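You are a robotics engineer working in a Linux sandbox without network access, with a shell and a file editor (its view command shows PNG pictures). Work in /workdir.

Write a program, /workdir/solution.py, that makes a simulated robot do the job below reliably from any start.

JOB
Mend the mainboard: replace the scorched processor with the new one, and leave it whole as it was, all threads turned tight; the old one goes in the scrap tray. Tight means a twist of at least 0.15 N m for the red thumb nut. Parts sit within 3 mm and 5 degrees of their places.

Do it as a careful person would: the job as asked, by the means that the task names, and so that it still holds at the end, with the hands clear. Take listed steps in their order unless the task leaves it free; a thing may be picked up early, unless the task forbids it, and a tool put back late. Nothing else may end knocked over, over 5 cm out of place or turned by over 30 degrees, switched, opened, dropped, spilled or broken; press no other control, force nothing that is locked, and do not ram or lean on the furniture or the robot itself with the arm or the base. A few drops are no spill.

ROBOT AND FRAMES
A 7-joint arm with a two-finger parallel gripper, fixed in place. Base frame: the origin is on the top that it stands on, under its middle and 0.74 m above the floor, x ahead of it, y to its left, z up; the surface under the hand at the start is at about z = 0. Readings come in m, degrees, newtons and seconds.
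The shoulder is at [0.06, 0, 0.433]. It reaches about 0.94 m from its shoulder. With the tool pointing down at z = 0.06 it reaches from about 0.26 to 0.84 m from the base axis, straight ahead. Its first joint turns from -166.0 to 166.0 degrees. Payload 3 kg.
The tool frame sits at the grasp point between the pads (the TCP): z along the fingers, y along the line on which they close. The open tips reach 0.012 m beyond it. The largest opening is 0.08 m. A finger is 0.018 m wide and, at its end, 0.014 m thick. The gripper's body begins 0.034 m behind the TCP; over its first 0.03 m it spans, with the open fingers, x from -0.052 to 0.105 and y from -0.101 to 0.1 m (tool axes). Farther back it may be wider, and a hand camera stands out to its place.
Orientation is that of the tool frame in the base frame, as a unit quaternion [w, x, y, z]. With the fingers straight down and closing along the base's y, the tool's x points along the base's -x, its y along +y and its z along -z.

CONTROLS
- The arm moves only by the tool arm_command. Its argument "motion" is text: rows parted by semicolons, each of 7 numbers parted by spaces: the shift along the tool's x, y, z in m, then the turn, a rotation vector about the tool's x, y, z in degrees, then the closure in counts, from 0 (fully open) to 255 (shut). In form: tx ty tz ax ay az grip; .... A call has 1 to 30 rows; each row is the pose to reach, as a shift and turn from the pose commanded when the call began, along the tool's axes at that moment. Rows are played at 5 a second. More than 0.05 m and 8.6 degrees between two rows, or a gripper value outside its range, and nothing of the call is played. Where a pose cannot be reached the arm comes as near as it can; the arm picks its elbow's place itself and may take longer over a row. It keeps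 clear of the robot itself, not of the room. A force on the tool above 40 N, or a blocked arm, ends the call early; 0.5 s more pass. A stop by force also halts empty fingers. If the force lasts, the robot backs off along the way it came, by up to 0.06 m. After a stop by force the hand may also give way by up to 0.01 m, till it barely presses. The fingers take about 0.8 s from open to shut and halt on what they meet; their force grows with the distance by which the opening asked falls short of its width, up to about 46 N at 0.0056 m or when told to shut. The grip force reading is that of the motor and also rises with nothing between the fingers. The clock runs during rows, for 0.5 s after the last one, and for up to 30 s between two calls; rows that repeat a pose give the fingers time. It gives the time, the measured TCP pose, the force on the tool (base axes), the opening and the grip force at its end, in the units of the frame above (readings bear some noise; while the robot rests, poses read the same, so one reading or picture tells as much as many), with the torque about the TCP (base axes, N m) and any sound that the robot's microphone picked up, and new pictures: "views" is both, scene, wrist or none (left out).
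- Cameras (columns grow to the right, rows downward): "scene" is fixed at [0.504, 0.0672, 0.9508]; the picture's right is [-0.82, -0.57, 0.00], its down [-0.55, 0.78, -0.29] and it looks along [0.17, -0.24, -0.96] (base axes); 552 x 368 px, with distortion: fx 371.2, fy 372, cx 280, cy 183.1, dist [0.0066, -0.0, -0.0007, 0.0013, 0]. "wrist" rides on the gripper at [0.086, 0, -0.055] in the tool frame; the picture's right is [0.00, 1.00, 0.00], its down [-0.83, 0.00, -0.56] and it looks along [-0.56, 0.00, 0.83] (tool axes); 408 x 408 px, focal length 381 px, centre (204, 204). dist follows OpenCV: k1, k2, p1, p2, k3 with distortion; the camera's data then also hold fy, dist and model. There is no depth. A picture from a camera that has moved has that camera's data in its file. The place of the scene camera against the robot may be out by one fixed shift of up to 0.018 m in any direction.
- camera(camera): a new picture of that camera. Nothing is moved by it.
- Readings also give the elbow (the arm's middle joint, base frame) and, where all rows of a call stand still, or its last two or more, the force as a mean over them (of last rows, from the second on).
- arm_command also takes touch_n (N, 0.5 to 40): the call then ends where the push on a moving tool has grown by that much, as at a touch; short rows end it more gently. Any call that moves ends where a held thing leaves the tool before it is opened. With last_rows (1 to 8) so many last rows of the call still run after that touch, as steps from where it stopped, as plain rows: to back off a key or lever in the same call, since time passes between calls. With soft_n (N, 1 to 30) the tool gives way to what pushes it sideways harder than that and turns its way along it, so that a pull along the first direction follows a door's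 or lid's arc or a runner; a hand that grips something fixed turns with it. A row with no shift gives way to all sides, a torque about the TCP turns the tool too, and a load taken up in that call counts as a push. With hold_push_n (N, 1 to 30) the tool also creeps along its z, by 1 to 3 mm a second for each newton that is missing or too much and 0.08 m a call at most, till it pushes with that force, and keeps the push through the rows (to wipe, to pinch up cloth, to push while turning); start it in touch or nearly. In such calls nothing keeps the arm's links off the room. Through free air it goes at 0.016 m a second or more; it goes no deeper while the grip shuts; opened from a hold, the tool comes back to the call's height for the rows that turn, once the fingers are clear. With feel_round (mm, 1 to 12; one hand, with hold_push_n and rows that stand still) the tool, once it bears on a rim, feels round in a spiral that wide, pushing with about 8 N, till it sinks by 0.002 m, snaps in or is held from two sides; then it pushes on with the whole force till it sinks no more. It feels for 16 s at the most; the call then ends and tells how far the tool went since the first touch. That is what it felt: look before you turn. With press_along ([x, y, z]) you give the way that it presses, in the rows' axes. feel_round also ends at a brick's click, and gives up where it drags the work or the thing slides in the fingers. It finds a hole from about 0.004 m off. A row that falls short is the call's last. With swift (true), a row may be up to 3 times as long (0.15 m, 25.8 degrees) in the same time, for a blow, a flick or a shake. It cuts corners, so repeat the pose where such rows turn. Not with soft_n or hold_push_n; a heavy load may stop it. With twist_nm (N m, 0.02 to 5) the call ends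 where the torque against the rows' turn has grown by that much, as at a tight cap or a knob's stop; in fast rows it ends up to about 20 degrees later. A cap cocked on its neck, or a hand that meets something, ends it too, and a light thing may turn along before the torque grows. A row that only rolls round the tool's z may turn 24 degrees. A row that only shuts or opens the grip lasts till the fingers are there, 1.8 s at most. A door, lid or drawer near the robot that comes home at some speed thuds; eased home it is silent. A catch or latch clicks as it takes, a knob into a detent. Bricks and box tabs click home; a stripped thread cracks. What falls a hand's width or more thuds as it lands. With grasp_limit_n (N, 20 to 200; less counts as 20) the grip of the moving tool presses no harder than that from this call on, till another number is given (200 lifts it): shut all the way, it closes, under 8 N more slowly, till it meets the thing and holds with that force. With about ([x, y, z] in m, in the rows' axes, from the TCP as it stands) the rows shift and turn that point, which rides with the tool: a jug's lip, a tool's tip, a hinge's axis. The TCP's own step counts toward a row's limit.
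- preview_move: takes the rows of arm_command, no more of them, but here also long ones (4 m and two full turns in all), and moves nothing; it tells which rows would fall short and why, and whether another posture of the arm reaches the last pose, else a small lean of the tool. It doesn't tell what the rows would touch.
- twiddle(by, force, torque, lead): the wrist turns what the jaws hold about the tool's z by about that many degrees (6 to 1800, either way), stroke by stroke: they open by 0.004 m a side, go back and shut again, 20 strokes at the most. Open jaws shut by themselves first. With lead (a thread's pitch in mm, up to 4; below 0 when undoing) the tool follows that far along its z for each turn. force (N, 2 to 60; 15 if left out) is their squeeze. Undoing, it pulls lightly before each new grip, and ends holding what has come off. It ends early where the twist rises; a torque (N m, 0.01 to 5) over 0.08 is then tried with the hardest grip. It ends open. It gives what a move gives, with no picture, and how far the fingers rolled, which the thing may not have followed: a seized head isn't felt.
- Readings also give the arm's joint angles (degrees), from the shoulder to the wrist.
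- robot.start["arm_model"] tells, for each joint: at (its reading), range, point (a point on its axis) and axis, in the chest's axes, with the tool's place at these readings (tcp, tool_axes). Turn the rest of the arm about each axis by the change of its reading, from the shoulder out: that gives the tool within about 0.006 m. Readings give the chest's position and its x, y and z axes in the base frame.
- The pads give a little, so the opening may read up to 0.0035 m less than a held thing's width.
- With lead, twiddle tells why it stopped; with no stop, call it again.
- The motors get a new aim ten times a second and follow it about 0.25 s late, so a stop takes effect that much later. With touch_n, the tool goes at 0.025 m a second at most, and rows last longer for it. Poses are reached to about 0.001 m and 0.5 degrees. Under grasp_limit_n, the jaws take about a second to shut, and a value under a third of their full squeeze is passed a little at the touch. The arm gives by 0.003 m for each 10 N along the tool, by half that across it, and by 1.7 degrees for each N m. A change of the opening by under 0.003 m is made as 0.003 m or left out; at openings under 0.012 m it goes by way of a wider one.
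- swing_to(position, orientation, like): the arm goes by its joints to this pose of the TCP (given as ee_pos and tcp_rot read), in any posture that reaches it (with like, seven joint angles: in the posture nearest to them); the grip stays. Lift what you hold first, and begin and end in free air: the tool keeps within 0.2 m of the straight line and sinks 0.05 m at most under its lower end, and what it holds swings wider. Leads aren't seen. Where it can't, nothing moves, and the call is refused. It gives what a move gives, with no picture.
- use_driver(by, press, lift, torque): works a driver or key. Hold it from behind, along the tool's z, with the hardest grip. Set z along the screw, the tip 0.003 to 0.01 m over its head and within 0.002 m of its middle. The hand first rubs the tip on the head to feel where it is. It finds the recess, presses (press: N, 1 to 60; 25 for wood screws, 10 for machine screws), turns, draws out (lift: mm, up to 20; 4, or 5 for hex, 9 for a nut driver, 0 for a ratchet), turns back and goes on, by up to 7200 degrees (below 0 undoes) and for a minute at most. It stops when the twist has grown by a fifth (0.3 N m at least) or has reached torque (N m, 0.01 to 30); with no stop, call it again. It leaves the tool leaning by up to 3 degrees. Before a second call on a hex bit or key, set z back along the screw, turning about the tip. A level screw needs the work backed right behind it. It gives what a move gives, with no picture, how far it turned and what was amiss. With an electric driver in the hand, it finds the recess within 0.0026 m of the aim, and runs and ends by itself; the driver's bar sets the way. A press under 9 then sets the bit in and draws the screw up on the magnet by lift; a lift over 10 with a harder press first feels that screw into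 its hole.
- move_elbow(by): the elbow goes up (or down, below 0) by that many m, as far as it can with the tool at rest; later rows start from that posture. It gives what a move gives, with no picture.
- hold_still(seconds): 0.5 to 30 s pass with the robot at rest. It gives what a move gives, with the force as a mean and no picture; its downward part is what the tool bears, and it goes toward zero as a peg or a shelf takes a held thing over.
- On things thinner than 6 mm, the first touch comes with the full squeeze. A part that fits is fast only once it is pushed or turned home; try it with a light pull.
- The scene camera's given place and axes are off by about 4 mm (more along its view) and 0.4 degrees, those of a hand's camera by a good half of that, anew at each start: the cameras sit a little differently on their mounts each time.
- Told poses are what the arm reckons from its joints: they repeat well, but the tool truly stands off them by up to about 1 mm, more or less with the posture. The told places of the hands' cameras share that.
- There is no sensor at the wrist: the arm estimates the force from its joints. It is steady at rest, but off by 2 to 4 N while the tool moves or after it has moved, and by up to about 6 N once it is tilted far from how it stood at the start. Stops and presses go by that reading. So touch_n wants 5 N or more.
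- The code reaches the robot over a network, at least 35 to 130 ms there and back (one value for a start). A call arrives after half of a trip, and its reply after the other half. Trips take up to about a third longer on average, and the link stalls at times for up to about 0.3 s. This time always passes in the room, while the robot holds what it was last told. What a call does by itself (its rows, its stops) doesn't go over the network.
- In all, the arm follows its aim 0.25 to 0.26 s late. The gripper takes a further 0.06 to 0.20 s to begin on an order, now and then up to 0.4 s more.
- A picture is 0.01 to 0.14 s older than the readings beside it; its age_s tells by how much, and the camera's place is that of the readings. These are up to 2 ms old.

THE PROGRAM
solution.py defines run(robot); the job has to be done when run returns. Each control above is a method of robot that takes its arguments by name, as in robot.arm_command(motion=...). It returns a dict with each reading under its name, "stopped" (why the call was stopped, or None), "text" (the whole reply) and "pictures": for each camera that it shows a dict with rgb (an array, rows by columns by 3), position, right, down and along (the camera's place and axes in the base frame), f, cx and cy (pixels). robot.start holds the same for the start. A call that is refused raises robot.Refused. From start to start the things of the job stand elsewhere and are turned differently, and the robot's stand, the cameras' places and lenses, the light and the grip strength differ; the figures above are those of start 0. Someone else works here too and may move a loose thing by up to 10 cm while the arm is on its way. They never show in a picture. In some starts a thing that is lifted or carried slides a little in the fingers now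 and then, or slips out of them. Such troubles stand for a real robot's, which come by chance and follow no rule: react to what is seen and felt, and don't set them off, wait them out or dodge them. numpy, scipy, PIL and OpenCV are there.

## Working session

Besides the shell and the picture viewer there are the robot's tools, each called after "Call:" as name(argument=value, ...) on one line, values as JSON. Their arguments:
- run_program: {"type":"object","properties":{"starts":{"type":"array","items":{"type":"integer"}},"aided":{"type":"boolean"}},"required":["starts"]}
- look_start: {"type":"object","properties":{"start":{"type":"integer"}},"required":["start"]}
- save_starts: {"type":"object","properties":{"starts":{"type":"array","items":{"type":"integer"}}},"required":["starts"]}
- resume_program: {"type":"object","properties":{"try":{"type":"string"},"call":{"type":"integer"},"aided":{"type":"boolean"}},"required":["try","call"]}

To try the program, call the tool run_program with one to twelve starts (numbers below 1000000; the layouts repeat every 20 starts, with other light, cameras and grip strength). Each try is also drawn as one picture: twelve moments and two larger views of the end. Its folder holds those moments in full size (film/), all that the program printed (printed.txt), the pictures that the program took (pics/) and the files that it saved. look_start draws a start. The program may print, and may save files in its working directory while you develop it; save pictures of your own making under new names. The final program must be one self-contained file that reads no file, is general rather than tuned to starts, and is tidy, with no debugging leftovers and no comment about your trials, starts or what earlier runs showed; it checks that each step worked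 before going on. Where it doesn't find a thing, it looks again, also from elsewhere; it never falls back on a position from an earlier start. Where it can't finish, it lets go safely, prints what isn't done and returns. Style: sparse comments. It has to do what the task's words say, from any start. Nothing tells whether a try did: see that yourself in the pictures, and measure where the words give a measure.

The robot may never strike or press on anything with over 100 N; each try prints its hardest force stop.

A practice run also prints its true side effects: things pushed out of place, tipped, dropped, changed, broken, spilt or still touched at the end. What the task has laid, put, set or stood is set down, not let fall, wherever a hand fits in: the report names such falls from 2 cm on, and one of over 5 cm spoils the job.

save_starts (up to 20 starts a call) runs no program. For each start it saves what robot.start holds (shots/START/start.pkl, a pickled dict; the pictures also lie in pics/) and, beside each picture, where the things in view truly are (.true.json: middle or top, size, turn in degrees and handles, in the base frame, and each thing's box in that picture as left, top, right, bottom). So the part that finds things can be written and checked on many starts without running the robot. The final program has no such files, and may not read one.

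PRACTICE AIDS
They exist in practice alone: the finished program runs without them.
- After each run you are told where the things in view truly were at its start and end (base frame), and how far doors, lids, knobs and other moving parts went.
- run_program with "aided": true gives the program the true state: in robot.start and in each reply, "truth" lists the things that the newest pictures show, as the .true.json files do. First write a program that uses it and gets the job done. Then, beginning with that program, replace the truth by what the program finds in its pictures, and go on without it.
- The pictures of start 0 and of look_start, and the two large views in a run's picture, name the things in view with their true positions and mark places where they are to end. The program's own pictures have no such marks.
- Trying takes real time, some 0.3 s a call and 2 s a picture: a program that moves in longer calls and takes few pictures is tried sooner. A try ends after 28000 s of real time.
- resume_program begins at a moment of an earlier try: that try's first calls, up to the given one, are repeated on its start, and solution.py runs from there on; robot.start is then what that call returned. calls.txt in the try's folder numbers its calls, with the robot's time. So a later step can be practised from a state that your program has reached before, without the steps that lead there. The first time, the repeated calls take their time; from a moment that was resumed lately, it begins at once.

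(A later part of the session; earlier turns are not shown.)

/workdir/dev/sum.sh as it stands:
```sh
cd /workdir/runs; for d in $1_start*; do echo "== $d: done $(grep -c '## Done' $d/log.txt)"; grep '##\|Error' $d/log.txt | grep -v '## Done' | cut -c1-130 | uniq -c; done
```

Call:
run_program(starts=[60,61,62,63,64,65,66,67,68,69], aided=true)

```text
start 60: the program ran to its end; ended at 486 s after 123 calls; force stops 0; side effects: none; picture: runs/016_start60/film.png
truly, at the start (base frame, m): processor middle [0.725, -0.085, 0.018], turned 180.0 degrees; finned cooler middle [0.63, -0.253, 0.04], turned -180.0 degrees; red thumb nut middle [0.68, -0.253, 0.051], turned -180.0 degrees; red thumb nut middle [0.58, -0.253, 0.051], turned -180.0 degrees; scrap tray top [0.527, -0.094, 0.004], turned -158.0 degrees; dimmer cover middle [0.297, -0.345, 0.041], turned 180.0 degrees; cartridge fuse middle [0.37, -0.163, 0.011], turned -180.0 degrees; orange relay middle [0.235, -0.227, 0.014], turned 180.0 degrees; ring choke middle [0.3, -0.175, 0.007], turned -180.0 degrees; fuse rest middle [0.37, -0.14, 0.005], turned 180.0 degrees; cartridge fuse middle [0.37, -0.119, 0.011], turned -180.0 degrees; triac module middle [0.235, -0.175, 0.017], turned 180.0 degrees; mainboard middle [0.63, -0.245, 0.02], turned -180.0 degrees; leaflet middle [0.66, -0.539, 0.133], turned 180.0 degrees; ring choke middle [0.3, -0.115, 0.007], turned -180.0 degrees; scrap tray middle [0.527, -0.094, 0.011], turned -158.0 degrees
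truly, at the end (base frame, m): processor middle [0.725, -0.085, 0.018], turned 180.0 degrees; red thumb nut middle [0.623, -0.149, 0.01], turned -178.0 degrees; scrap tray top [0.527, -0.094, 0.004], turned -158.0 degrees; mainboard middle [0.63, -0.245, 0.02], turned 180.0 degrees; scrap tray middle [0.527, -0.094, 0.011], turned -158.0 degrees; chip stand middle [0.725, -0.085, 0.008], turned 180.0 degrees; white triac carton middle [0.835, -0.12, 0.009], turned -90.0 degrees; orange fuse carton middle [0.835, -0.25, 0.009], turned -90.0 degrees; cartridge fuse middle [0.37, -0.163, 0.011], turned -180.0 degrees; fuse rest middle [0.37, -0.14, 0.005], turned 180.0 degrees; blue mailer right inner wall middle [0.929, -0.159, 0.002], turned to 0.0 degrees (shut 90.0, open 0.0); leaflet middle [0.66, -0.539, 0.133], turned 180.0 degrees; ring choke middle [0.3, -0.175, 0.007], turned -180.0 degrees; blue mailer right wall top middle [0.962, -0.159, 0.002], turned to 0.0 degrees (shut 90.0, open 0.0); dimmer cover middle [0.297, -0.345, 0.041], turned 180.0 degrees; blue mailer right outer wall middle [0.996, -0.159, 0.002], turned to -0.0 degrees (shut 90.0, open 0.0)
truly, parts that move: blue mailer right inner wall turns from 90 (shut) to 0 (open) degrees: 0 at the start, 0 to 0 on the way, 0 at the end; blue mailer right wall top turns from 90 (shut) to 0 (open) degrees: 0 at the start, 0 to 0 on the way, 0 at the end; blue mailer right outer wall turns from 90 (shut) to 0 (open) degrees: -0 at the start, -0 to -0 on the way, -0 at the end

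start 61: the program ran to its end; ended at 985 s after 331 calls; force stops 0; side effects: none; picture: runs/016_start61/film.png
truly, at the start (base frame, m): processor middle [0.675, -0.085, 0.018], turned 180.0 degrees; finned cooler middle [0.58, -0.253, 0.04], turned -180.0 degrees; red thumb nut middle [0.63, -0.253, 0.051], turned -180.0 degrees; red thumb nut middle [0.53, -0.253, 0.051], turned -180.0 degrees; scrap tray top [0.496, -0.099, 0.004], turned -93.0 degrees; dimmer cover middle [0.247, -0.345, 0.041], turned 180.0 degrees; leaflet middle [0.015, -0.539, 0.133], turned 180.0 degrees; cross screwdriver middle [0.015, -0.4, 0.015], turned -180.0 degrees; orange relay middle [0.185, -0.227, 0.014], turned 180.0 degrees; screw rack middle [0.015, -0.347, 0.006], turned 180.0 degrees; leaflet middle [0.61, -0.539, 0.133], turned 180.0 degrees
truly, at the end (base frame, m): processor middle [0.675, -0.085, 0.018], turned 180.0 degrees; finned cooler middle [0.715, -0.334, 0.014], turned 105.0 degrees; red thumb nut middle [0.631, -0.376, 0.019], turned 22.0 degrees; red thumb nut middle [0.594, -0.131, 0.019], turned -17.0 degrees; scorched processor middle [0.543, -0.16, 0.013], turned 146.0 degrees; scrap tray top [0.496, -0.099, 0.004], turned -93.0 degrees; scrap tray middle [0.496, -0.099, 0.011], turned -93.0 degrees; mainboard middle [0.58, -0.245, 0.02], turned -180.0 degrees; chip stand middle [0.675, -0.085, 0.008], turned 180.0 degrees; cartridge fuse middle [0.32, -0.163, 0.011], turned -180.0 degrees; cartridge fuse middle [0.32, -0.119, 0.011], turned -180.0 degrees; fuse rest middle [0.32, -0.14, 0.005], turned 180.0 degrees; white triac carton middle [0.785, -0.12, 0.009], turned -90.0 degrees; orange fuse carton middle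 [0.785, -0.25, 0.009], turned -90.0 degrees; ring choke middle [0.25, -0.175, 0.007], turned -180.0 degrees; ring choke middle [0.25, -0.115, 0.007], turned -180.0 degrees
truly, parts that move: blue mailer right inner wall turns from 90 (shut) to 0 (open) degrees: 0 at the start, 0 to 0 on the way, 0 at the end; blue mailer right wall top turns from 90 (shut) to 0 (open) degrees: 0 at the start, 0 to 0 on the way, 0 at the end; blue mailer right back ear turns from 90 (shut) to 0 (open) degrees: 0 at the start, 0 to 0 on the way, 0 at the end; blue mailer right lid wing turns from 90 (shut) to 0 (open) degrees: 0 at the start, 0 to 0 on the way, 0 at the end; blue mailer right outer wall turns from 90 (shut) to 0 (open) degrees: -0 at the start, -0 to -0 on the way, -0 at the end

start 62: the program ran to its end; ended at 877 s after 277 calls; force stops 0; side effects: none; picture: runs/016_start62/film.png
truly, at the start (base frame, m): processor middle [0.725, -0.085, 0.018], turned 180.0 degrees; finned cooler middle [0.63, -0.253, 0.04], turned -180.0 degrees; red thumb nut middle [0.68, -0.253, 0.051], turned -180.0 degrees; red thumb nut middle [0.58, -0.253, 0.051], turned -180.0 degrees; scrap tray top [0.545, -0.093, 0.004], turned 95.0 degrees; dimmer cover middle [0.297, -0.345, 0.041], turned 180.0 degrees; orange relay middle [0.235, -0.227, 0.014], turned 180.0 degrees; ring choke middle [0.3, -0.175, 0.007], turned -180.0 degrees; cartridge fuse middle [0.37, -0.163, 0.011], turned -180.0 degrees; triac module middle [0.235, -0.175, 0.017], turned 180.0 degrees; fuse rest middle [0.37, -0.14, 0.005], turned 180.0 degrees; cartridge fuse middle [0.37, -0.119, 0.011], turned -180.0 degrees; ring choke middle [0.3, -0.115, 0.007], turned -180.0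 degrees; triac module middle [0.235, -0.115, 0.017], turned 180.0 degrees; screw rack middle [0.065, -0.347, 0.006], turned 180.0 degrees; leaflet middle [0.065, -0.539, 0.133], turned 180.0 degrees
truly, at the end (base frame, m): processor middle [0.725, -0.085, 0.018], turned 180.0 degrees; finned cooler middle [0.631, -0.246, 0.04], turned -172.0 degrees; red thumb nut middle [0.59, -0.375, 0.019], turned 54.0 degrees; red thumb nut middle [0.656, -0.376, 0.019], turned 148.0 degrees; scrap tray top [0.545, -0.093, 0.004], turned 95.0 degrees; mainboard middle [0.631, -0.243, 0.02], turned -179.0 degrees; scrap tray middle [0.545, -0.093, 0.011], turned 95.0 degrees; chip stand middle [0.725, -0.085, 0.008], turned 180.0 degrees; orange fuse carton middle [0.835, -0.25, 0.009], turned -90.0 degrees; leaflet middle [0.66, -0.539, 0.133], turned -180.0 degrees; white triac carton middle [0.835, -0.12, 0.009], turned -90.0 degrees; cartridge fuse middle [0.37, -0.163, 0.011], turned -180.0 degrees; fuse rest middle [0.37, -0.14, 0.005], turned 180.0 degrees; cartridge fuse middle [0.37, -0.119, 0.011], turned -180.0 degrees; blue mailer right inner wall middle [0.929, -0.159, 0.002], turned to 0.0 degrees (shut 90.0, open 0.0); dimmer cover middle [0.297, -0.345, 0.041], turned 180.0 degrees
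truly, parts that move: blue mailer right inner wall turns from 90 (shut) to 0 (open) degrees: 0 at the start, 0 to 0 on the way, 0 at the end; blue mailer right lid wing turns from 90 (shut) to 0 (open) degrees: 0 at the start, 0 to 0 on the way, 0 at the end; blue mailer right wall top turns from 90 (shut) to 0 (open) degrees: 0 at the start, 0 to 0 on the way, 0 at the end; blue mailer right back ear turns from 90 (shut) to 0 (open) degrees: 0 at the start, 0 to 0 on the way, 0 at the end; blue mailer right outer wall turns from 90 (shut) to 0 (open) degrees: -0 at the start, -0 to -0 on the way, -0 at the end

start 63: the program ran to its end; ended at 914 s after 300 calls; force stops 0; side effects: none; picture: runs/016_start63/film.png
truly, at the start (base frame, m): processor middle [0.625, -0.135, 0.018], turned 180.0 degrees; finned cooler middle [0.53, -0.303, 0.04], turned -180.0 degrees; red thumb nut middle [0.58, -0.303, 0.051], turned -180.0 degrees; red thumb nut middle [0.48, -0.303, 0.051], turned -180.0 degrees; scrap tray top [0.503, -0.105, 0.004], turned -178.0 degrees; scrap tray middle [0.503, -0.105, 0.011], turned -178.0 degrees; chip stand middle [0.625, -0.135, 0.008], turned 180.0 degrees; white triac carton middle [0.735, -0.17, 0.009], turned -90.0 degrees
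truly, at the end (base frame, m): finned cooler middle [0.53, -0.302, 0.04], turned -180.0 degrees; red thumb nut middle [0.656, -0.266, 0.019], turned 41.0 degrees; red thumb nut middle [0.523, -0.426, 0.019], turned 150.0 degrees; scorched processor middle [0.504, -0.112, 0.007], turned 12.0 degrees; scrap tray top [0.503, -0.105, 0.004], turned -178.0 degrees; mainboard middle [0.53, -0.294, 0.02], turned -180.0 degrees; chip stand middle [0.625, -0.135, 0.008], turned 180.0 degrees; scrap tray middle [0.503, -0.105, 0.011], turned -178.0 degrees; orange fuse carton middle [0.735, -0.3, 0.009], turned -90.0 degrees; leaflet middle [0.56, -0.589, 0.133], turned 180.0 degrees; white triac carton middle [0.735, -0.17, 0.009], turned -90.0 degrees; cartridge fuse middle [0.27, -0.213, 0.011], turned -180.0 degrees; fuse rest middle [0.27, -0.19, 0.005], turned 180.0 degrees; cartridge fuse middle [0.27, -0.169, 0.011], turned -180.0 degrees; blue mailer right inner wall middle [0.829, -0.209, 0.002], turned to 0.0 degrees (shut 90.0, open 0.0); ring choke middle [0.2, -0.225, 0.007], turned -180.0 degrees
truly, parts that move: blue mailer right inner wall turns from 90 (shut) to 0 (open) degrees: 0 at the start, 0 to 0 on the way, 0 at the end; blue mailer right wall top turns from 90 (shut) to 0 (open) degrees: 0 at the start, 0 to 0 on the way, 0 at the end; blue mailer right back ear turns from 90 (shut) to 0 (open) degrees: 0 at the start, 0 to 0 on the way, 0 at the end; blue mailer right outer wall turns from 90 (shut) to 0 (open) degrees: -0 at the start, -0 to -0 on the way, -0 at the end; blue mailer right lid wing turns from 90 (shut) to 0 (open) degrees: 0 at the start, 0 to 0 on the way, 0 at the end; blue mailer right front ear turns from 90 (shut) to 0 (open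) degrees: -0 at the start, -0 to -0 on the way, -0 at the end

start 64: the program ran to its end; ended at 755 s after 167 calls; force stops 0; side effects: none; picture: runs/016_start64/film.png
truly, at the start (base frame, m): processor middle [0.675, -0.085, 0.018], turned 180.0 degrees; finned cooler middle [0.58, -0.253, 0.04], turned -180.0 degrees; red thumb nut middle [0.63, -0.253, 0.051], turned -180.0 degrees; red thumb nut middle [0.53, -0.253, 0.051], turned -180.0 degrees; scrap tray top [0.51, -0.09, 0.004], turned 78.0 degrees; scrap tray middle [0.51, -0.09, 0.011], turned 78.0 degrees; mainboard middle [0.58, -0.245, 0.02], turned -180.0 degrees; chip stand middle [0.675, -0.085, 0.008], turned 180.0 degrees; cartridge fuse middle [0.32, -0.163, 0.011], turned -180.0 degrees; cartridge fuse middle [0.32, -0.119, 0.011], turned -180.0 degrees; fuse rest middle [0.32, -0.14, 0.005], turned 180.0 degrees; white triac carton middle [0.785, -0.12, 0.009], turned -90.0 degrees; orange fuse carton middle [0.785, -0.25, 0.009], turned -90.0 degrees; ring choke middle [0.25, -0.175, 0.007], turned -180.0 degrees; dimmer cover middle [0.247, -0.345, 0.041], turned 180.0 degrees; blue mailer right inner wall middle [0.879, -0.159, 0.002], turned to 0.0 degrees (shut 90.0, open 0.0)
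truly, at the end (base frame, m): processor middle [0.675, -0.085, 0.018], turned 180.0 degrees; finned cooler middle [0.58, -0.252, 0.04], turned 180.0 degrees; red thumb nut middle [0.696, -0.205, 0.019], turned 93.0 degrees; scrap tray top [0.51, -0.09, 0.004], turned 78.0 degrees; orange fuse carton middle [0.785, -0.25, 0.009], turned -90.0 degrees; mainboard middle [0.58, -0.244, 0.02], turned 180.0 degrees; white triac carton middle [0.785, -0.12, 0.009], turned -90.0 degrees; chip stand middle [0.675, -0.085, 0.008], turned 180.0 degrees; blue mailer right inner wall middle [0.879, -0.159, 0.002], turned to 0.0 degrees (shut 90.0, open 0.0); scrap tray middle [0.51, -0.09, 0.011], turned 78.0 degrees; blue mailer right wall top middle [0.912, -0.159, 0.002], turned to 0.0 degrees (shut 90.0, open 0.0); blue mailer right outer wall middle [0.946, -0.159, 0.002], turned to -0.0 degrees (shut 90.0, open 0.0); blue mailer right back ear middle [0.955, -0.245, 0.002], turned to 0.0 degrees (shut 90.0, open 0.0); leaflet middle [0.61, -0.539, 0.133], turned 180.0 degrees; blue mailer right front ear middle [0.955, -0.073, 0.002], turned to -0.0 degrees (shut 90.0, open 0.0); blue mailer right lid wing middle [0.966, -0.332, 0.002], turned to 0.0 degrees (shut 90.0, open 0.0)
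truly, parts that move: blue mailer right inner wall turns from 90 (shut) to 0 (open) degrees: 0 at the start, 0 to 0 on the way, 0 at the end; blue mailer right wall top turns from 90 (shut) to 0 (open) degrees: 0 at the start, 0 to 0 on the way, 0 at the end; blue mailer right back ear turns from 90 (shut) to 0 (open) degrees: 0 at the start, 0 to 0 on the way, 0 at the end; blue mailer right outer wall turns from 90 (shut) to 0 (open) degrees: -0 at the start, -0 to -0 on the way, -0 at the end; blue mailer right lid wing turns from 90 (shut) to 0 (open) degrees: 0 at the start, 0 to 0 on the way, 0 at the end; blue mailer right front ear turns from 90 (shut) to 0 (open) degrees: -0 at the start, -0 to -0 on the way, -0 at the end

start 65: the program ran to its end; ended at 799 s after 254 calls; force stops 0; side effects: none; picture: runs/016_start65/film.png
truly, at the start (base frame, m): processor middle [0.725, -0.085, 0.018], turned 180.0 degrees; finned cooler middle [0.63, -0.253, 0.04], turned -180.0 degrees; red thumb nut middle [0.68, -0.253, 0.051], turned -180.0 degrees; red thumb nut middle [0.58, -0.253, 0.051], turned -180.0 degrees; scorched processor middle [0.63, -0.253, 0.024], turned 180.0 degrees; scrap tray top [0.578, -0.079, 0.004], turned -179.0 degrees; dimmer cover middle [0.297, -0.345, 0.041], turned 180.0 degrees; orange relay middle [0.235, -0.227, 0.014], turned 180.0 degrees; leaflet middle [0.065, -0.539, 0.133], turned 180.0 degrees; ring choke middle [0.3, -0.175, 0.007], turned -180.0 degrees; cartridge fuse middle [0.37, -0.163, 0.011], turned -180.0 degrees; fuse rest middle [0.37, -0.14, 0.005], turned 180.0 degrees; cartridge fuse middle [0.37, -0.119, 0.011], turned -180.0 degrees
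truly, at the end (base frame, m): processor middle [0.704, -0.124, 0.005], turned 168.0 degrees; finned cooler middle [0.764, -0.169, 0.014], turned -105.0 degrees; scorched processor middle [0.578, -0.079, 0.007], turned -179.0 degrees; scrap tray top [0.578, -0.079, 0.004], turned -179.0 degrees; chip stand middle [0.726, -0.081, 0.008], turned -179.0 degrees; white triac carton middle [0.835, -0.12, 0.009], turned -90.0 degrees; mainboard middle [0.63, -0.245, 0.02], turned 180.0 degrees; scrap tray middle [0.578, -0.079, 0.011], turned -179.0 degrees; orange fuse carton middle [0.835, -0.25, 0.009], turned -90.0 degrees; blue mailer right inner wall middle [0.929, -0.159, 0.002], turned to 0.0 degrees (shut 90.0, open 0.0); blue mailer right wall top middle [0.962, -0.159, 0.002], turned to 0.0 degrees (shut 90.0, open 0.0); blue mailer right outer wall middle [0.996, -0.159, 0.002], turned to -0.0 degrees (shut 90.0, open 0.0); blue mailer right front ear middle [1.005, -0.073, 0.002], turned to -0.0 degrees (shut 90.0, open 0.0); blue mailer right back ear middle [1.005, -0.245, 0.002], turned to 0.0 degrees (shut 90.0, open 0.0); fuse rest middle [0.37, -0.14, 0.005], turned 180.0 degrees; leaflet middle [0.66, -0.539, 0.133], turned 180.0 degrees
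truly, parts that move: blue mailer right inner wall turns from 90 (shut) to 0 (open) degrees: 0 at the start, 0 to 0 on the way, 0 at the end; blue mailer right wall top turns from 90 (shut) to 0 (open) degrees: 0 at the start, 0 to 0 on the way, 0 at the end; blue mailer right back ear turns from 90 (shut) to 0 (open) degrees: 0 at the start, 0 to 0 on the way, 0 at the end; blue mailer right lid wing turns from 90 (shut) to 0 (open) degrees: 0 at the start, 0 to 0 on the way, 0 at the end; blue mailer right outer wall turns from 90 (shut) to 0 (open) degrees: -0 at the start, -0 to -0 on the way, -0 at the end; blue mailer right front ear turns from 90 (shut) to 0 (open) degrees: -0 at the start, -0 to -0 on the way, -0 at the end

start 66: the program ran to its end; ended at 293 s after 66 calls; force stops 5, the hardest at 53 N; side effects: none; picture: runs/016_start66/film.png
truly, at the start (base frame, m): processor middle [0.625, -0.085, 0.018], turned 180.0 degrees; finned cooler middle [0.53, -0.253, 0.04], turned -180.0 degrees; red thumb nut middle [0.58, -0.253, 0.051], turned -180.0 degrees; red thumb nut middle [0.48, -0.253, 0.051], turned -180.0 degrees; scrap tray top [0.518, -0.076, 0.004], turned -14.0 degrees; dimmer cover middle [0.197, -0.345, 0.041], turned 180.0 degrees; mainboard middle [0.53, -0.245, 0.02], turned -180.0 degrees; cartridge fuse middle [0.27, -0.163, 0.011], turned -180.0 degrees; fuse rest middle [0.27, -0.14, 0.005], turned 180.0 degrees; cartridge fuse middle [0.27, -0.119, 0.011], turned -180.0 degrees; ring choke middle [0.2, -0.175, 0.007], turned -180.0 degrees; leaflet middle [0.56, -0.539, 0.133], turned 180.0 degrees; orange relay middle [0.135, -0.227, 0.014], turned 180.0 degrees; ring choke middle [0.2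, -0.115, 0.007], turned -180.0 degrees; scrap tray middle [0.518, -0.076, 0.011], turned -14.0 degrees; triac module middle [0.135, -0.175, 0.017], turned 180.0 degrees
truly, at the end (base frame, m): processor middle [0.625, -0.085, 0.018], turned 180.0 degrees; finned cooler middle [0.53, -0.253, 0.04], turned -180.0 degrees; red thumb nut middle [0.58, -0.253, 0.051], turned 180.0 degrees; red thumb nut middle [0.31, -0.331, 0.01], turned 168.0 degrees; scrap tray top [0.518, -0.076, 0.004], turned -14.0 degrees; dimmer cover middle [0.199, -0.362, 0.041], turned 179.0 degrees; cartridge fuse middle [0.27, -0.163, 0.011], turned -180.0 degrees; ring choke middle [0.2, -0.175, 0.007], turned -180.0 degrees; orange relay middle [0.135, -0.227, 0.014], turned 180.0 degrees; fuse rest middle [0.27, -0.14, 0.005], turned 180.0 degrees; cartridge fuse middle [0.27, -0.119, 0.011], turned -180.0 degrees; triac module middle [0.135, -0.175, 0.017], turned 180.0 degrees; mainboard middle [0.53, -0.245, 0.02], turned 180.0 degrees; ring choke middle [0.2, -0.115, 0.007], turned -180.0 degrees; leaflet middle [0.56, -0.539, 0.133], turned 180.0 degrees; triac module middle [0.135, -0.115, 0.017], turned 180.0 degrees
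truly, parts that move: blue mailer right inner wall turns from 90 (shut) to 0 (open) degrees: 0 at the start, 0 to 0 on the way, 0 at the end

start 67: the program ran to its end; ended at 1058 s after 353 calls; force stops 0; side effects: none; picture: runs/016_start67/film.png
truly, at the start (base frame, m): processor middle [0.675, -0.085, 0.018], turned 180.0 degrees; finned cooler middle [0.58, -0.253, 0.04], turned -180.0 degrees; red thumb nut middle [0.63, -0.253, 0.051], turned -180.0 degrees; red thumb nut middle [0.53, -0.253, 0.051], turned -180.0 degrees; scrap tray top [0.566, -0.08, 0.004], turned -173.0 degrees; scrap tray middle [0.566, -0.08, 0.011], turned -173.0 degrees; chip stand middle [0.675, -0.085, 0.008], turned 180.0 degrees; cartridge fuse middle [0.32, -0.119, 0.011], turned -180.0 degrees; fuse rest middle [0.32, -0.14, 0.005], turned 180.0 degrees; ring choke middle [0.25, -0.115, 0.007], turned -180.0 degrees
truly, at the end (base frame, m): finned cooler middle [0.579, -0.253, 0.04], turned 180.0 degrees; red thumb nut middle [0.696, -0.182, 0.019], turned -78.0 degrees; red thumb nut middle [0.563, -0.376, 0.019], turned 54.0 degrees; scorched processor middle [0.567, -0.08, 0.007], turned 7.0 degrees; scrap tray top [0.566, -0.08, 0.004], turned -173.0 degrees; mainboard middle [0.579, -0.245, 0.02], turned -180.0 degrees; scrap tray middle [0.566, -0.08, 0.011], turned -173.0 degrees; chip stand middle [0.675, -0.085, 0.008], turned -180.0 degrees; orange fuse carton middle [0.785, -0.25, 0.009], turned -90.0 degrees; leaflet middle [0.61, -0.539, 0.133], turned 180.0 degrees; white triac carton middle [0.785, -0.12, 0.009], turned -90.0 degrees; fuse rest middle [0.32, -0.14, 0.005], turned 180.0 degrees; blue mailer right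 inner wall middle [0.879, -0.159, 0.002], turned to 0.0 degrees (shut 90.0, open 0.0); dimmer cover middle [0.247, -0.345, 0.041], turned 180.0 degrees; blue mailer right wall top middle [0.912, -0.159, 0.002], turned to 0.0 degrees (shut 90.0, open 0.0)
truly, parts that move: blue mailer right inner wall turns from 90 (shut) to 0 (open) degrees: 0 at the start, 0 to 0 on the way, 0 at the end; blue mailer right wall top turns from 90 (shut) to 0 (open) degrees: 0 at the start, 0 to 0 on the way, 0 at the end; blue mailer right back ear turns from 90 (shut) to 0 (open) degrees: 0 at the start, 0 to 0 on the way, 0 at the end; blue mailer right outer wall turns from 90 (shut) to 0 (open) degrees: -0 at the start, -0 to -0 on the way, -0 at the end; blue mailer right front ear turns from 90 (shut) to 0 (open) degrees: -0 at the start, -0 to -0 on the way, -0 at the end; blue mailer right lid wing turns from 90 (shut) to 0 (open) degrees: 0 at the start, 0 to 0 on the way, 0 at the end

start 68: the program ran to its end; ended at 1230 s after 412 calls; force stops 0; side effects: none; picture: runs/016_start68/film.png
truly, at the start (base frame, m): processor middle [0.625, -0.135, 0.018], turned 180.0 degrees; finned cooler middle [0.53, -0.303, 0.04], turned -180.0 degrees; red thumb nut middle [0.58, -0.303, 0.051], turned -180.0 degrees; red thumb nut middle [0.48, -0.303, 0.051], turned -180.0 degrees; scrap tray top [0.44, -0.144, 0.004], turned 2.0 degrees; dimmer cover middle [0.197, -0.395, 0.041], turned 180.0 degrees; orange relay middle [0.135, -0.277, 0.014], turned 180.0 degrees; cartridge fuse middle [0.27, -0.213, 0.011], turned -180.0 degrees; ring choke middle [0.2, -0.225, 0.007], turned -180.0 degrees; triac module middle [0.135, -0.225, 0.017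], turned 180.0 degrees; fuse rest middle [0.27, -0.19, 0.005], turned 180.0 degrees; cartridge fuse middle [0.27, -0.169, 0.011], turned -180.0 degrees; ring choke middle [0.2, -0.165, 0.007], turned -180.0 degrees; triac module middle [0.135, -0.165, 0.017], turned 180.0 degrees; mainboard middle [0.53, -0.295, 0.02], turned -180.0 degrees; cover screw middle [-0.015, -0.397, 0.012], turned 180.0 degrees
truly, at the end (base frame, m): finned cooler middle [0.529, -0.303, 0.04], turned 1.0 degrees; red thumb nut middle [0.658, -0.273, 0.019], turned -167.0 degrees; red thumb nut middle [0.582, -0.427, 0.019], turned 57.0 degrees; scorched processor middle [0.439, -0.148, 0.007], turned -178.0 degrees; scrap tray top [0.44, -0.144, 0.004], turned 2.0 degrees; mainboard middle [0.529, -0.295, 0.02], turned -180.0 degrees; scrap tray middle [0.44, -0.144, 0.011], turned 2.0 degrees; chip stand middle [0.625, -0.135, 0.008], turned -180.0 degrees; orange fuse carton middle [0.735, -0.3, 0.009], turned -90.0 degrees; leaflet middle [0.558, -0.591, 0.133], turned -180.0 degrees; white triac carton middle [0.735, -0.17, 0.009], turned -90.0 degrees; fuse rest middle [0.27, -0.19, 0.005], turned 180.0 degrees; cartridge fuse middle [0.27, -0.169, 0.011], turned -180.0 degrees; blue mailer right inner wall middle [0.829, -0.209, 0.002], turned to 0.0 degrees (shut 90.0, open 0.0); blue mailer right wall top middle [0.862, -0.209, 0.002], turned to 0.0 degrees (shut 90.0, open 0.0); ring choke middle [0.2, -0.165, 0.007], turned -180.0 degrees
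truly, parts that move: blue mailer right inner wall turns from 90 (shut) to 0 (open) degrees: 0 at the start, 0 to 0 on the way, 0 at the end; blue mailer right wall top turns from 90 (shut) to 0 (open) degrees: 0 at the start, 0 to 0 on the way, 0 at the end; blue mailer right lid wing turns from 90 (shut) to 0 (open) degrees: 0 at the start, 0 to 0 on the way, 0 at the end; blue mailer right back ear turns from 90 (shut) to 0 (open) degrees: 0 at the start, 0 to 0 on the way, 0 at the end; blue mailer right outer wall turns from 90 (shut) to 0 (open) degrees: -0 at the start, -0 to -0 on the way, -0 at the end; blue mailer right front ear turns from 90 (shut) to 0 (open) degrees: -0 at the start, -0 to -0 on the way, -0 at the end

start 69: the program ran to its end; ended at 953 s after 291 calls; force stops 0; side effects: none; picture: runs/016_start69/film.png
truly, at the start (base frame, m): processor middle [0.725, -0.085, 0.018], turned 180.0 degrees; finned cooler middle [0.63, -0.253, 0.04], turned -180.0 degrees; red thumb nut middle [0.68, -0.253, 0.051], turned -180.0 degrees; red thumb nut middle [0.58, -0.253, 0.051], turned -180.0 degrees; scrap tray top [0.567, -0.075, 0.004], turned -126.0 degrees; scrap tray middle [0.567, -0.075, 0.011], turned -126.0 degrees; chip stand middle [0.725, -0.085, 0.008], turned 180.0 degrees; cartridge fuse middle [0.37, -0.119, 0.011], turned -180.0 degrees; fuse rest middle [0.37, -0.14, 0.005], turned 180.0 degrees; cartridge fuse middle [0.37, -0.163, 0.011], turned -180.0 degrees; ring choke middle [0.3, -0.115, 0.007], turned -180.0 degrees
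truly, at the end (base frame, m): processor middle [0.627, -0.25, 0.026], turned -168.0 degrees; finned cooler middle [0.763, -0.202, 0.014], turned -120.0 degrees; red thumb nut middle [0.649, -0.13, 0.019], turned 93.0 degrees; red thumb nut middle [0.653, -0.376, 0.019], turned -18.0 degrees; scorched processor middle [0.571, -0.08, 0.007], turned -128.0 degrees; scrap tray top [0.567, -0.075, 0.004], turned -126.0 degrees; mainboard middle [0.63, -0.244, 0.02], turned 180.0 degrees; scrap tray middle [0.567, -0.075, 0.011], turned -126.0 degrees; chip stand middle [0.725, -0.085, 0.008], turned 180.0 degrees; orange fuse carton middle [0.835, -0.25, 0.009], turned -90.0 degrees; leaflet middle [0.66, -0.539, 0.133], turned 180.0 degrees; white triac carton middle [0.835, -0.12, 0.009], turned -90.0 degrees; cartridge fuse middle [0.37, -0.163, 0.011], turned -180.0 degrees; fuse rest middle [0.37, -0.14, 0.005], turned 180.0 degrees; cartridge fuse middle [0.37, -0.119, 0.011], turned -180.0 degrees; blue mailer right inner wall middle [0.929, -0.159, 0.002], turned to 0.0 degrees (shut 90.0, open 0.0)
truly, parts that move: blue mailer right inner wall turns from 90 (shut) to 0 (open) degrees: 0 at the start, 0 to 0 on the way, 0 at the end; blue mailer right wall top turns from 90 (shut) to 0 (open) degrees: 0 at the start, 0 to 0 on the way, 0 at the end; blue mailer right lid wing turns from 90 (shut) to 0 (open) degrees: 0 at the start, 0 to 0 on the way, 0 at the end; blue mailer right back ear turns from 90 (shut) to 0 (open) degrees: 0 at the start, 0 to 0 on the way, 0 at the end; blue mailer right outer wall turns from 90 (shut) to 0 (open) degrees: -0 at the start, -0 to -0 on the way, -0 at the end; blue mailer right front ear turns from 90 (shut) to 0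 (open) degrees: -0 at the start, -0 to -0 on the way, -0 at the end
```

```bash
cd /workdir; sh dev/sum.sh 016 | sed 's/## Mishap: //' | cut -c1-120
```

```text
== 016_start60: done 1
      1 FORCED DROP first nut
      1 ## Stopped: the first nut is nowhere to be seen. Not done: take off the first nut; take off the second nut; lift
== 016_start61: done 4
      1 FORCED DROP first nut
      1 the fingers met something beside the first nut
      1 FORCED DROP first nut
      2 FORCED DROP second nut
      3 FORCED DROP cooler
      1 FORCED DROP scorched processor
      5 the fingers met something beside the scorched processor
      1 ## Stopped: it went wrong too often. Not done: put the scorched processor in the scrap tray; seat the new proces
== 016_start62: done 3
      1 FORCED DROP first nut
      2 FORCED DROP second nut
      6 the fingers met something beside the cooler
      1 ## Stopped: it went wrong too often. Not done: lift off the cooler; put the scorched processor in the scrap tray
== 016_start63: done 7
      1 FORCED DROP first nut
      1 FORCED DROP second nut
      2 FORCED DROP cooler
      2 FORCED DROP scorched processor
      1 FORCED DROP cooler
== 016_start64: done 2
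      2 FORCED DROP first nut
      1 FORCED DROP second nut
      1 ## Stopped: the second nut is nowhere to be seen. Not done: take off the second nut; lift off the cooler; put th
== 016_start65: done 5
      1 FORCED DROP second nut
      1 FORCED DROP cooler
      2 FORCED DROP scorched processor
      1 FORCED DROP new processor
      5 the fingers met something beside the new processor
      1 ## Stopped: it went wrong too often. Not done: seat the new processor; put the cooler back
== 016_start66: done 1
      1 FORCED DROP first nut
      1 stopped in row 7: the force on the tool passed its limit at 53 N (the readings are from after the stop); the com
      3 stopped in row 5: the force on the tool passed its limit at 40 N (the readings are from after the stop); the com
      1 stopped in row 7: the force on the tool passed its limit at 50 N (the readings are from after the stop); the com
      1 ## Stopped: it went wrong too often. Not done: take off the first nut; take off the second nut; lift off the coo
== 016_start67: done 7
      1 FORCED DROP first nut
      2 FORCED DROP second nut
      1 FORCED DROP cooler
      1 FORCED DROP scorched processor
      2 FORCED DROP new processor
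      1 FORCED DROP cooler
== 016_start68: done 7
      2 FORCED DROP first nut
      2 FORCED DROP second nut
      1 FORCED DROP cooler
      1 FORCED DROP scorched processor
      1 FORCED DROP new processor
      1 the fingers met something beside the new processor
      1 FORCED DROP new processor
      2 FORCED DROP cooler
== 016_start69: done 5
      2 FORCED DROP first nut
      1 FORCED DROP second nut
      3 FORCED DROP cooler
      1 FORCED DROP scorched processor
      2 FORCED DROP new processor
      4 the fingers met something beside the new processor
      1 ## Stopped: it went wrong too often. Not done: seat the new processor; put the cooler back
```

```bash
cd /workdir; cat > dev/after.sh <<'E'
# after.sh run pattern nth lines [exclude]
n=$(grep -n "$2" /workdir/runs/$1/log.txt | sed -n "$3p" | cut -d: -f1)
tail -n +$((n-${6:-1})) /workdir/runs/$1/log.txt | grep -v "${5:->jaws\|raise_elbow}" | head -$4 | sed 's/ q3,7 [-0-9,]*//; s/now lies on the row.*//; s/ F\[[^]]*\] Tz[-0-9.]*//; s/^\([0-9]*\) t[0-9]* [a-z_>]*>\([a-z_]*>[a-z_]*\) /\1 \2 /; s/PIC wrist .*>\([a-z_]*>[a-z_]*>view\)/PIC \1/; s/ d \[.*\]//; s/  */ /g' | cut -c1-170
E
sh dev/after.sh 016_start60 FORCED 1 30; echo; sh dev/after.sh 016_start64 FORCED 3 30; echo;  sh dev/after.sh 016_start66 FORCED 1 40
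```

```text
42 set_down>travel [ 636.1 -145.9 78.1] y120.7 tl0.4 w33.1/0.1 
## Mishap: FORCED DROP first nut
46 gaze>travel [ 483.1 -111.4 300. ] y-12.6 tl0.2 w36.1/0.0 
47 PIC gaze>gaze>view
 T red thumb nut [ 623. -149. 10.] -178.0 81 [-0.007, 0.027]
 fit search NUT 0.77/105 [ 712.99 -270.1 -0.14] y0.05 tl0.0 *0/1 first 0.77
 fit search NUT 0.47/97 [ 629.2 -161.5 -0.02] y0.00 tl0.0 *0/1 first 0.47
 fit search NUT 0.77/110 [ 701.34 -263.26 11.28] y-29.87 tl81.5 *0/1 first 0.77
 fit search NUT 0.84/122 [ 629.97 -167.59 0.85] y96.91 tl82.0 *0/1 first 0.84
48 gaze>travel [580.9 5.5 304.5] y-73.0 tl0.3 w36.1/0.1 
49 PIC gaze>gaze>view
 T scorched processor [ 630. -253. 24.] 180.0 0 [0.022, 0.027]
 fit cross_bearing NUT 0.56/110 [ 624.05 -166.62 8.05] y93.01 tl83.5 *4/23 first 0.49
 fit cross_bearing NUT 0.55/113 [ 623.26 -168.06 9.19] y89.76 tl87.0 *15/25 first 0.51
 fit cross_bearing NUT 0.55/113 [ 623.26 -168.06 9.19] y89.76 tl87.0 *0/1 first 0.55
50 measure>travel [ 620.9 -160.2 107.5] y81.6 tl0.2 w36.1/0.1 
51 measure>travel [ 623.2 -168. 97.6] y89.0 tl0.0 w36.1/0.1 
52 PIC locate>measure>view
 fit measure NUT 0.56/117 [ 626.2 -168.78 6.86] y96.50 tl83.3 *1/25 first 0.50
54 gaze>travel [588.5 -18.7 313.9] y-66.7 tl0.3 w36.1/0.1 
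55 gaze>travel [586.4 -11. 324.1] y-74.2 tl0.2 w36.1/0.1 
56 PIC gaze>gaze>view
 fit cross_bearing NUT 0.28/95 [ 626.02 -161.17 5.44] y0.06 tl5.3 *3/23 first 0.24
 fit cross_bearing NUT 0.31/88 [ 626.33 -161.33 4.53] y0.44 tl12.6 *12/25 first 0.26
 fit cross_bearing NUT 0.31/88 [ 626.33 -161.33 4.53] y0.44 tl12.6 *0/1 first 0.31
57 gaze>travel [ 478.5 -109.8 370. ] y-12.8 tl5.0 w36.1/0.1 
58 PIC wide_views>gaze>view
 fit search NUT 0.85/101 [ 704.88 -265.69 -0.04] y0.00 tl0.0 *0/1 first 0.85
 fit search NUT 0.79/110 [ 696.99 -262.02 7.59] y-27.68 tl89.3 *0/1 first 0.79
 fit search NUT 0.79/126 [ 631.73 -168.8 -2.84] y93.15 tl87.9 *0/1 first 0.79

110 set_down>travel [ 705.8 -198.9 77.5] y60.0 tl0.3 w33.3/0.0 
## Mishap: FORCED DROP second nut
113 gaze>travel [ 628.1 -177.8 189.8] y-15.5 tl0.3 w36.2/0.0 
114 PIC wide_views>gaze>view
 T red thumb nut [ 696. -205. 19.] 93.0 0 [0.0, 0.038]
 T mainboard [ 580. -244. 20.] 180.0 0 [0.0, 0.041]
 fit search NUT 0.82/97 [ 696.28 -205.3 -0.18] y10.17 tl0.0 *0/1 first 0.82
115 gaze>travel [659.2 -54.6 323.5] y-76.4 tl0.4 w36.2/0.1 
116 PIC gaze>gaze>view
 fit cross_bearing NUT 0.70/94 [ 696.07 -205.37 1.66] y10.09 tl4.2 *5/23 first 0.59
 fit cross_bearing NUT 0.70/94 [ 696.08 -205.38 1.5 ] y10.17 tl4.1 *19/25 first 0.56
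 fit cross_bearing NUT 0.70/94 [ 696.08 -205.38 1.5 ] y10.17 tl4.1 *0/1 first 0.70
117 measure>travel [ 696. -205. 87.8] y40.0 tl0.2 w36.2/0.1 
118 PIC locate>measure>view
 fit measure NUT 0.59/95 [ 695.73 -204.6 -0.53] y9.17 tl0.6 *10/25 first 0.50
119 gaze>travel [ 510. -143.6 369.4] y-15.5 tl0.3 w36.2/0.1 
120 PIC wide_views>gaze>view
 fit search NUT 0.51/96 [ 697.98 -206.93 -0.04] y0.00 tl0.0 *0/1 first 0.51
 fit search NUT 0.78/59 [ 540.96 -379.11 -0.04] y0.00 tl0.0 *0/1 first 0.78
 fit search NUT 0.60/113 [ 680.88 -203.35 8.78] y-13.22 tl90.8 *0/1 first 0.60
 fit search NUT 0.76/29 [ 554.49 -416.93 8.87] y107.47 tl79.2 *0/1 first 0.76
 fit search NUT 0.71/57 [ 534.81 -365.8 21.98] y0.00 tl0.0 *0/1 first 0.71
 fit search NUT 0.66/51 [ 527.4 -349.44 49.99] y0.00 tl0.0 *0/1 first 0.66
 fit search NUT 0.82/66 [ 717.2 -213.27 8.4 ] y158.61 tl46.5 *0/1 first 0.82
 fit search NUT 0.85/29 [ 547.15 -395. 18.91] y105.63 tl50.8 *0/1 first 0.85
121 gaze>travel [664. -56.2 324.6] y-76.4 tl0.3 w36.2/0.1 
122 PIC gaze>gaze>view
 fit cross_bearing NUT 0.42/100 [ 699.47 -204.38 35.04] y160.56 tl44.2 *15/23 first 0.21
 fit cross_bearing NUT 0.42/100 [ 700.07 -205.82 32.91] y159.57 tl45.0 *3/25 first 0.38
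 fit cross_bearing NUT 0.36/122 [ 665.86 -198.86 32.23] y-13.70 tl95.6 *10/23 first 0.12

42 set_down>travel [ 480.7 -260.6 87.5] y-173.6 tl0.2 w33.3/0.0 
## Mishap: FORCED DROP first nut
46 gaze>travel [ 405.3 -219.2 239.4] y32.8 tl3.3 w36.3/0.1 
47 gaze>travel [ 375. -202.8 300. ] y-28.2 tl4.9 w36.3/0.1 
48 PIC gaze>gaze>view
 T red thumb nut [ 310. -332. 10.] 163.0 82 [-0.008, 0.028]
 fit search NUT 0.95/104 [ 609.05 -262.82 -0.09] y0.06 tl0.0 *0/1 first 0.95
 fit search NUT 0.53/88 [ 306.78 -331.35 -0.1 ] y-0.05 tl0.0 *0/1 first 0.53
 fit search NUT 0.58/71 [ 492.6 -542.22 -0. ] y0.00 tl0.0 *0/1 first 0.58
 fit search NUT 0.56/52 [ 581.34 -561.46 0.02] y0.00 tl0.0 *0/1 first 0.56
 fit search NUT 0.95/108 [ 597.11 -259.3 12.05] y-16.89 tl88.4 *0/1 first 0.95
 fit search NUT 0.87/123 [ 312.67 -317.49 -0.4 ] y-103.37 tl80.0 *0/1 first 0.87
 fit search NUT 0.73/58 [ 493.88 -537.79 8.63] y172.89 tl74.8 *0/1 first 0.73
 fit search NUT 0.60/55 [ 575.64 -553.25 7.9 ] y-57.93 tl77.5 *0/1 first 0.60
49 gaze>travel [ 326.6 -283.3 303.6] y-108.0 tl15.0 w36.3/0.0 
50 PIC gaze>gaze>view
 fit cross_bearing NUT 0.80/137 [ 312.4 -316.33 2.22] y-105.85 tl73.0 *5/23 first 0.67
 fit cross_bearing NUT 0.80/130 [ 312.35 -317.22 -0.25] y-105.17 tl73.3 *0/1 first 0.80
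 fit cross_bearing NUT 0.40/89 [ 307.16 -330.99 -7.29] y-0.01 tl8.5 *0/23 first 0.40
 fit cross_bearing NUT 0.52/88 [ 310.11 -324.58 -4.93] y-0.02 tl13.6 *24/25 first 0.47
 fit cross_bearing NUT 0.80/130 [ 312.35 -317.22 -0.25] y-105.17 tl73.3 *0/2 first 0.80
51 measure>travel [ 311.7 -316.9 88.3] y-101.6 tl0.1 w36.3/0.0 
52 PIC locate>measure>view
 fit measure NUT 0.76/120 [ 312.04 -315.53 3.87] y-104.28 tl78.4 *8/25 first 0.74
53 close_on>travel [ 312.6 -341. 64.6] y-103.2 tl12.0 w36.3/1.0 stops so far: 1, the hardest at 53 N | stopped in row 7: the force on the tool passed its limit at 53 N (t
## Mishap: stopped in row 7: the force on the tool passed its limit at 53 N (the readings are from after the stop); the commanded pose is now the measured one
54 measure>travel [ 311.4 -315.7 90.8] y-103.0 tl0.3 w36.3/0.2 stops so far: 1, the hardest at 53 N
55 PIC locate>measure>view
 T red thumb nut [ 309. -331. 10.] 165.0 82 [-0.008, 0.027]
 fit measure NUT 0.93/117 [ 311.69 -314.16 5.8 ] y-102.62 tl80.9 *0/1 first 0.93
56 close_on>travel [ 311.2 -330.9 65.3] y-102.2 tl7.1 w36.3/0.1 stops so far: 2, the hardest at 53 N | stopped in row 5: the force on the tool passed its limit at 40 N (t
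## Mishap: stopped in row 5: the force on the tool passed its limit at 40 N (the readings are from after the stop); the commanded pose is now the measured one
57 measure>travel [ 311.5 -313.8 94.1] y-101.9 tl0.3 w36.3/0.0 stops so far: 2, the hardest at 53 N
58 PIC locate>measure>view
 fit measure NUT 0.93/116 [ 311.63 -314.07 6.28] y-102.48 tl81.4 *0/1 first 0.93
59 close_on>travel [ 310.5 -332. 65.1] y-101.3 tl7.9 w36.3/0.0 stops so far: 3, the hardest at 53 N | stopped in row 5: the force on the tool passed its limit at 40 N (th
## Mishap: stopped in row 5: the force on the tool passed its limit at 40 N (the readings are from after the stop); the commanded pose is now the measured one
60 measure>travel [ 311.6 -313.7 94.2] y-101.6 tl0.2 w36.3/0.0 stops so far: 3, the hardest at 53 N
61 PIC locate>measure>view
 fit measure NUT 0.93/116 [ 311.71 -313.96 5.91] y-102.55 tl81.1 *0/1 first 0.93
```

```bash
cd /workdir; sh dev/after.sh 016_start61 'FORCED DROP sco' 1 26; echo; sh dev/after.sh 016_start62 'beside the cooler' 1 24 '>jaws' 10; echo;  sh dev/after.sh 016_start65 'FORCED DROP new' 1 24; echo;  sh dev/after.sh 016_start69 'FORCED DROP new' 2 24
```

```text
257 measure>travel [ 523.1 -151.2 55.3] y27.7 tl0.3 w48.6/0.1 
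## Mishap: FORCED DROP scorched processor
259 measure>travel [495.1 -99.5 109.6] y-3.1 tl0.2 w56.6/0.0 
260 PIC locate>measure>view
 T scorched processor [ 543. -160. 13.] 146.0 24 [0.0, 0.026]
 fit measure TRAY 0.75/80 [ 495.18 -100.1 0.12] y86.79 tl0.0 *0/25 first 0.75
261 gaze>travel [ 408.3 -116.4 299.6] y-15.9 tl5.0 w56.6/0.1 
262 PIC gaze>gaze>view
 fit search CHIP 0.89/192 [674.97 -85.32 14.95] y-0.01 tl0.0 *0/1 first 0.89
 fit search CHIP 0.62/192 [ 542.48 -159.68 14.89] y58.43 tl0.0 *0/1 first 0.62
 fit search CHIP 0.47/192 [ 627.56 -232.53 15.05] y89.88 tl0.0 *0/1 first 0.47
264 gaze>travel [616.6 56.7 317.2] y-67.2 tl0.5 w56.6/0.0 
265 PIC gaze>gaze>view
 fit cross_bearing CHIP 0.88/192 [674.7 -85.5 15.92] y0.48 tl1.4 *4/23 first 0.37
 fit cross_bearing CHIP 0.87/192 [674.69 -85.49 15.96] y0.49 tl1.4 *0/1 first 0.87
 fit cross_bearing CHIP 0.87/192 [674.69 -85.49 15.96] y0.49 tl1.4 *0/1 first 0.87
266 gaze>travel [507.4 -9.6 316.6] y-76.5 tl0.3 w56.6/0.1 
267 PIC gaze>gaze>view
 fit cross_bearing CHIP 0.81/192 [ 542.31 -161.31 12.45] y56.67 tl22.6 *8/23 first 0.56
 fit cross_bearing CHIP 0.80/192 [ 542.4 -161.69 12.1 ] y56.65 tl24.9 *0/1 first 0.80
 fit cross_bearing CHIP 0.80/192 [ 542.4 -161.69 12.1 ] y56.65 tl24.9 *0/1 first 0.80
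268 measure>travel [ 542.3 -161.6 76.6] y-3.6 tl0.1 w56.6/0.0 
269 PIC locate>measure>view
 fit measure CHIP 0.81/192 [ 541.95 -161.73 11.3 ] y-38.35 tl23.8 *0/1 first 0.81
271 measure>travel [ 541.7 -162. 75.9] y141.7 tl0.2 w46.6/0.0 
272 measure>travel [ 541.8 -161.9 75.9] y141.6 tl0.3 w46.6/0.2 

227 PIC wide_views>gaze>view
 T red thumb nut [ 590. -375. 19.] 54.0 0 [0.0, 0.038]
229 over_board>travel [ 631. -250.9 101.7] y0.7 tl0.2 w64.0/0.1 
230 PIC pick>over_board>view
 fit watch_board BOARD 0.89/266 [ 631.21 -250.69 -0.06] y0.62 tl0.0 *0/1 first 0.89
231 pick>close_on [ 631.2 -250.3 76.5] y0.7 tl0.2 w64.0/0.1 
232 close_on>feel {'touch_n': 7} [ 631.4 -250. 62.8] y0.7 tl0.2 w64.0/0.4 stopped in row 5: TOUCH 
233 close_on>feel {'touch_n': 5} [ 631.6 -249.6 62.7] y0.7 tl0.2 w64.0/0.1 stopped in row 3: TOUCH 
234 pick>close_on [ 630.9 -250.5 75.9] y0.7 tl0.2 w64.0/0.0 
## Mishap: the fingers met something beside the cooler
235 gaze>travel [ 442.9 -176.3 369.8] y-21.6 tl0.3 w64.0/0.0 
236 PIC wide_views>gaze>view
 T finned cooler [ 630. -242. 40.] -167.0 0 [0.027, 0.054]
237 over_board>travel [ 630.7 -250.9 101.5] y0.5 tl0.1 w64.0/0.2 
238 PIC pick>over_board>view
 fit watch_board BOARD 0.90/263 [ 631.24 -250.71 -0.06] y0.69 tl0.0 *0/1 first 0.90
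239 pick>close_on [ 631.1 -251.2 77. ] y0.3 tl0.1 w64.0/0.1 
240 close_on>feel {'touch_n': 7} [ 631.7 -250.8 62.8] y0.3 tl0.3 w64.0/0.4 stopped in row 5: TOUCH 
241 close_on>feel {'touch_n': 5} [ 631.4 -250.7 62.8] y0.5 tl0.2 w64.0/0.1 stopped in row 3: TOUCH 
242 pick>close_on [ 631.3 -250.7 76.2] y0.5 tl0.1 w64.0/0.0 
## Mishap: the fingers met something beside the cooler
243 gaze>travel [ 442. -176.5 369.5] y-21.9 tl0.1 w64.0/0.0 
244 PIC wide_views>gaze>view
 T finned cooler [ 631. -244. 40.] -169.0 0 [0.027, 0.054]

211 over_board>travel [ 677.2 -169.3 55.3] y89.8 tl0.3 w48.5/0.1 
## Mishap: FORCED DROP new processor
215 gaze>travel [ 528.3 -131.9 300.6] y-13.8 tl0.1 w46.5/0.1 
216 PIC gaze>gaze>view
 T processor [ 704. -125. 6.] 169.0 9 [0.0, 0.011]
 T chip stand [726. -83. 8.] -179.0 0 [0.0, 0.015]
 fit search CHIP 0.86/192 [ 695.64 -124.98 14.67] y76.58 tl0.0 *0/1 first 0.86
217 gaze>travel [644.6 19.8 316.8] y-70.3 tl0.3 w46.5/0.0 
218 PIC gaze>gaze>view
 fit cross_bearing CHIP 0.87/192 [ 703.53 -124.74 3.36] y78.59 tl9.5 *3/23 first 0.86
 fit cross_bearing CHIP 0.87/192 [ 703.62 -124.74 3.26] y78.68 tl10.0 *0/1 first 0.87
 fit cross_bearing CHIP 0.87/192 [ 703.62 -124.74 3.26] y78.68 tl10.0 *0/1 first 0.87
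219 measure>travel [ 703.5 -124.8 67.3] y-11.4 tl0.2 w46.5/0.0 
220 PIC locate>measure>view
 fit measure CHIP 0.87/192 [ 703.79 -124.95 2.63] y-11.34 tl9.8 *0/1 first 0.87
221 close_on>travel [ 702.5 -130.9 41.8] y-11.2 tl9.8 w46.5/0.1 
222 close_on>feel {'touch_n': 7} [ 702.8 -128.9 25.3] y-11.2 tl9.8 w46.5/0.2 
223 close_on>feel {'touch_n': 5} [ 703.9 -128.3 21.4] y-11.2 tl9.9 w46.5/0.1 stopped in row 7: TOUCH 
224 close_on>feel {'touch_n': 5} [ 703.9 -127.9 21.4] y-11.3 tl9.9 w46.5/0.0 stopped in row 5: TOUCH 
225 pick>close_on [ 702.1 -132. 41.1] y-11.2 tl9.8 w46.5/0.1 
## Mishap: the fingers met something beside the new processor
226 measure>travel [ 703.4 -125.1 67.4] y-11.3 tl0.2 w46.5/0.1 
227 PIC locate>measure>view
 fit measure CHIP 0.92/192 [ 704. -125.29 2.27] y-11.30 tl9.2 *0/1 first 0.92

256 over_board>travel [ 632. -252. 61.6] y-90.0 tl0.2 w48.6/0.0 
## Mishap: FORCED DROP new processor
259 gaze>travel [ 557.4 -223. 190.5] y-21.7 tl0.4 w46.5/0.0 
260 PIC wide_views>gaze>view
 T processor [ 627. -250. 26.] -168.0 6 [0.021, 0.031]
 fit search CHIP 0.75/192 [ 635.01 -252.08 15.28] y11.49 tl0.0 *0/1 first 0.75
 fit search CHIP 0.85/172 [ 630. -252.9 16.72] y8.52 tl17.9 *0/3 first 0.85
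261 gaze>travel [ 623.2 -199.4 169. ] y-81.9 tl0.3 w46.5/0.1 
262 PIC sightings>gaze>view
 fit cross_bearing CHIP 0.83/192 [ 628.46 -250.02 23.6 ] y11.72 tl6.2 *7/23 first 0.26
 fit cross_bearing CHIP 0.82/192 [ 628.46 -249.99 23.64] y11.80 tl6.0 *0/1 first 0.82
 fit cross_bearing CHIP 0.82/192 [ 628.46 -249.99 23.64] y11.80 tl6.0 *8/23 first 0.25
 fit cross_bearing CHIP 0.82/192 [ 628.46 -249.99 23.64] y11.79 tl6.0 *0/1 first 0.82
 fit cross_bearing CHIP 0.82/192 [ 628.46 -249.99 23.64] y11.80 tl6.0 *0/2 first 0.82
263 measure>travel [ 628.4 -249.5 88. ] y-78.2 tl0.2 w46.5/0.1 
264 PIC locate>measure>view
 fit measure CHIP 0.90/192 [ 628.11 -250.3 23.16] y12.01 tl5.4 *0/1 first 0.90
265 pick>close_on [ 631.8 -250.4 62.6] y-77.9 tl5.4 w46.5/0.0 
266 close_on>feel {'touch_n': 7} [ 630.2 -250.3 46.3] y-77.9 tl5.4 w46.5/0.0 
267 close_on>feel {'touch_n': 5} [ 630. -250.3 39.9] y-77.9 tl5.4 w46.5/0.0 stopped in row 10: TOUCH 
268 close_on>feel {'touch_n': 5} [ 630. -250.5 39.9] y-77.9 tl5.4 w46.5/0.0 stopped in row 3: TOUCH 
269 pick>close_on [ 631.6 -250.6 62.6] y-77.9 tl5.4 w46.5/0.0 
## Mishap: the fingers met something beside the new processor
270 measure>travel [ 627.9 -250.8 88.1] y-78.0 tl0.2 w46.5/0.0 
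```

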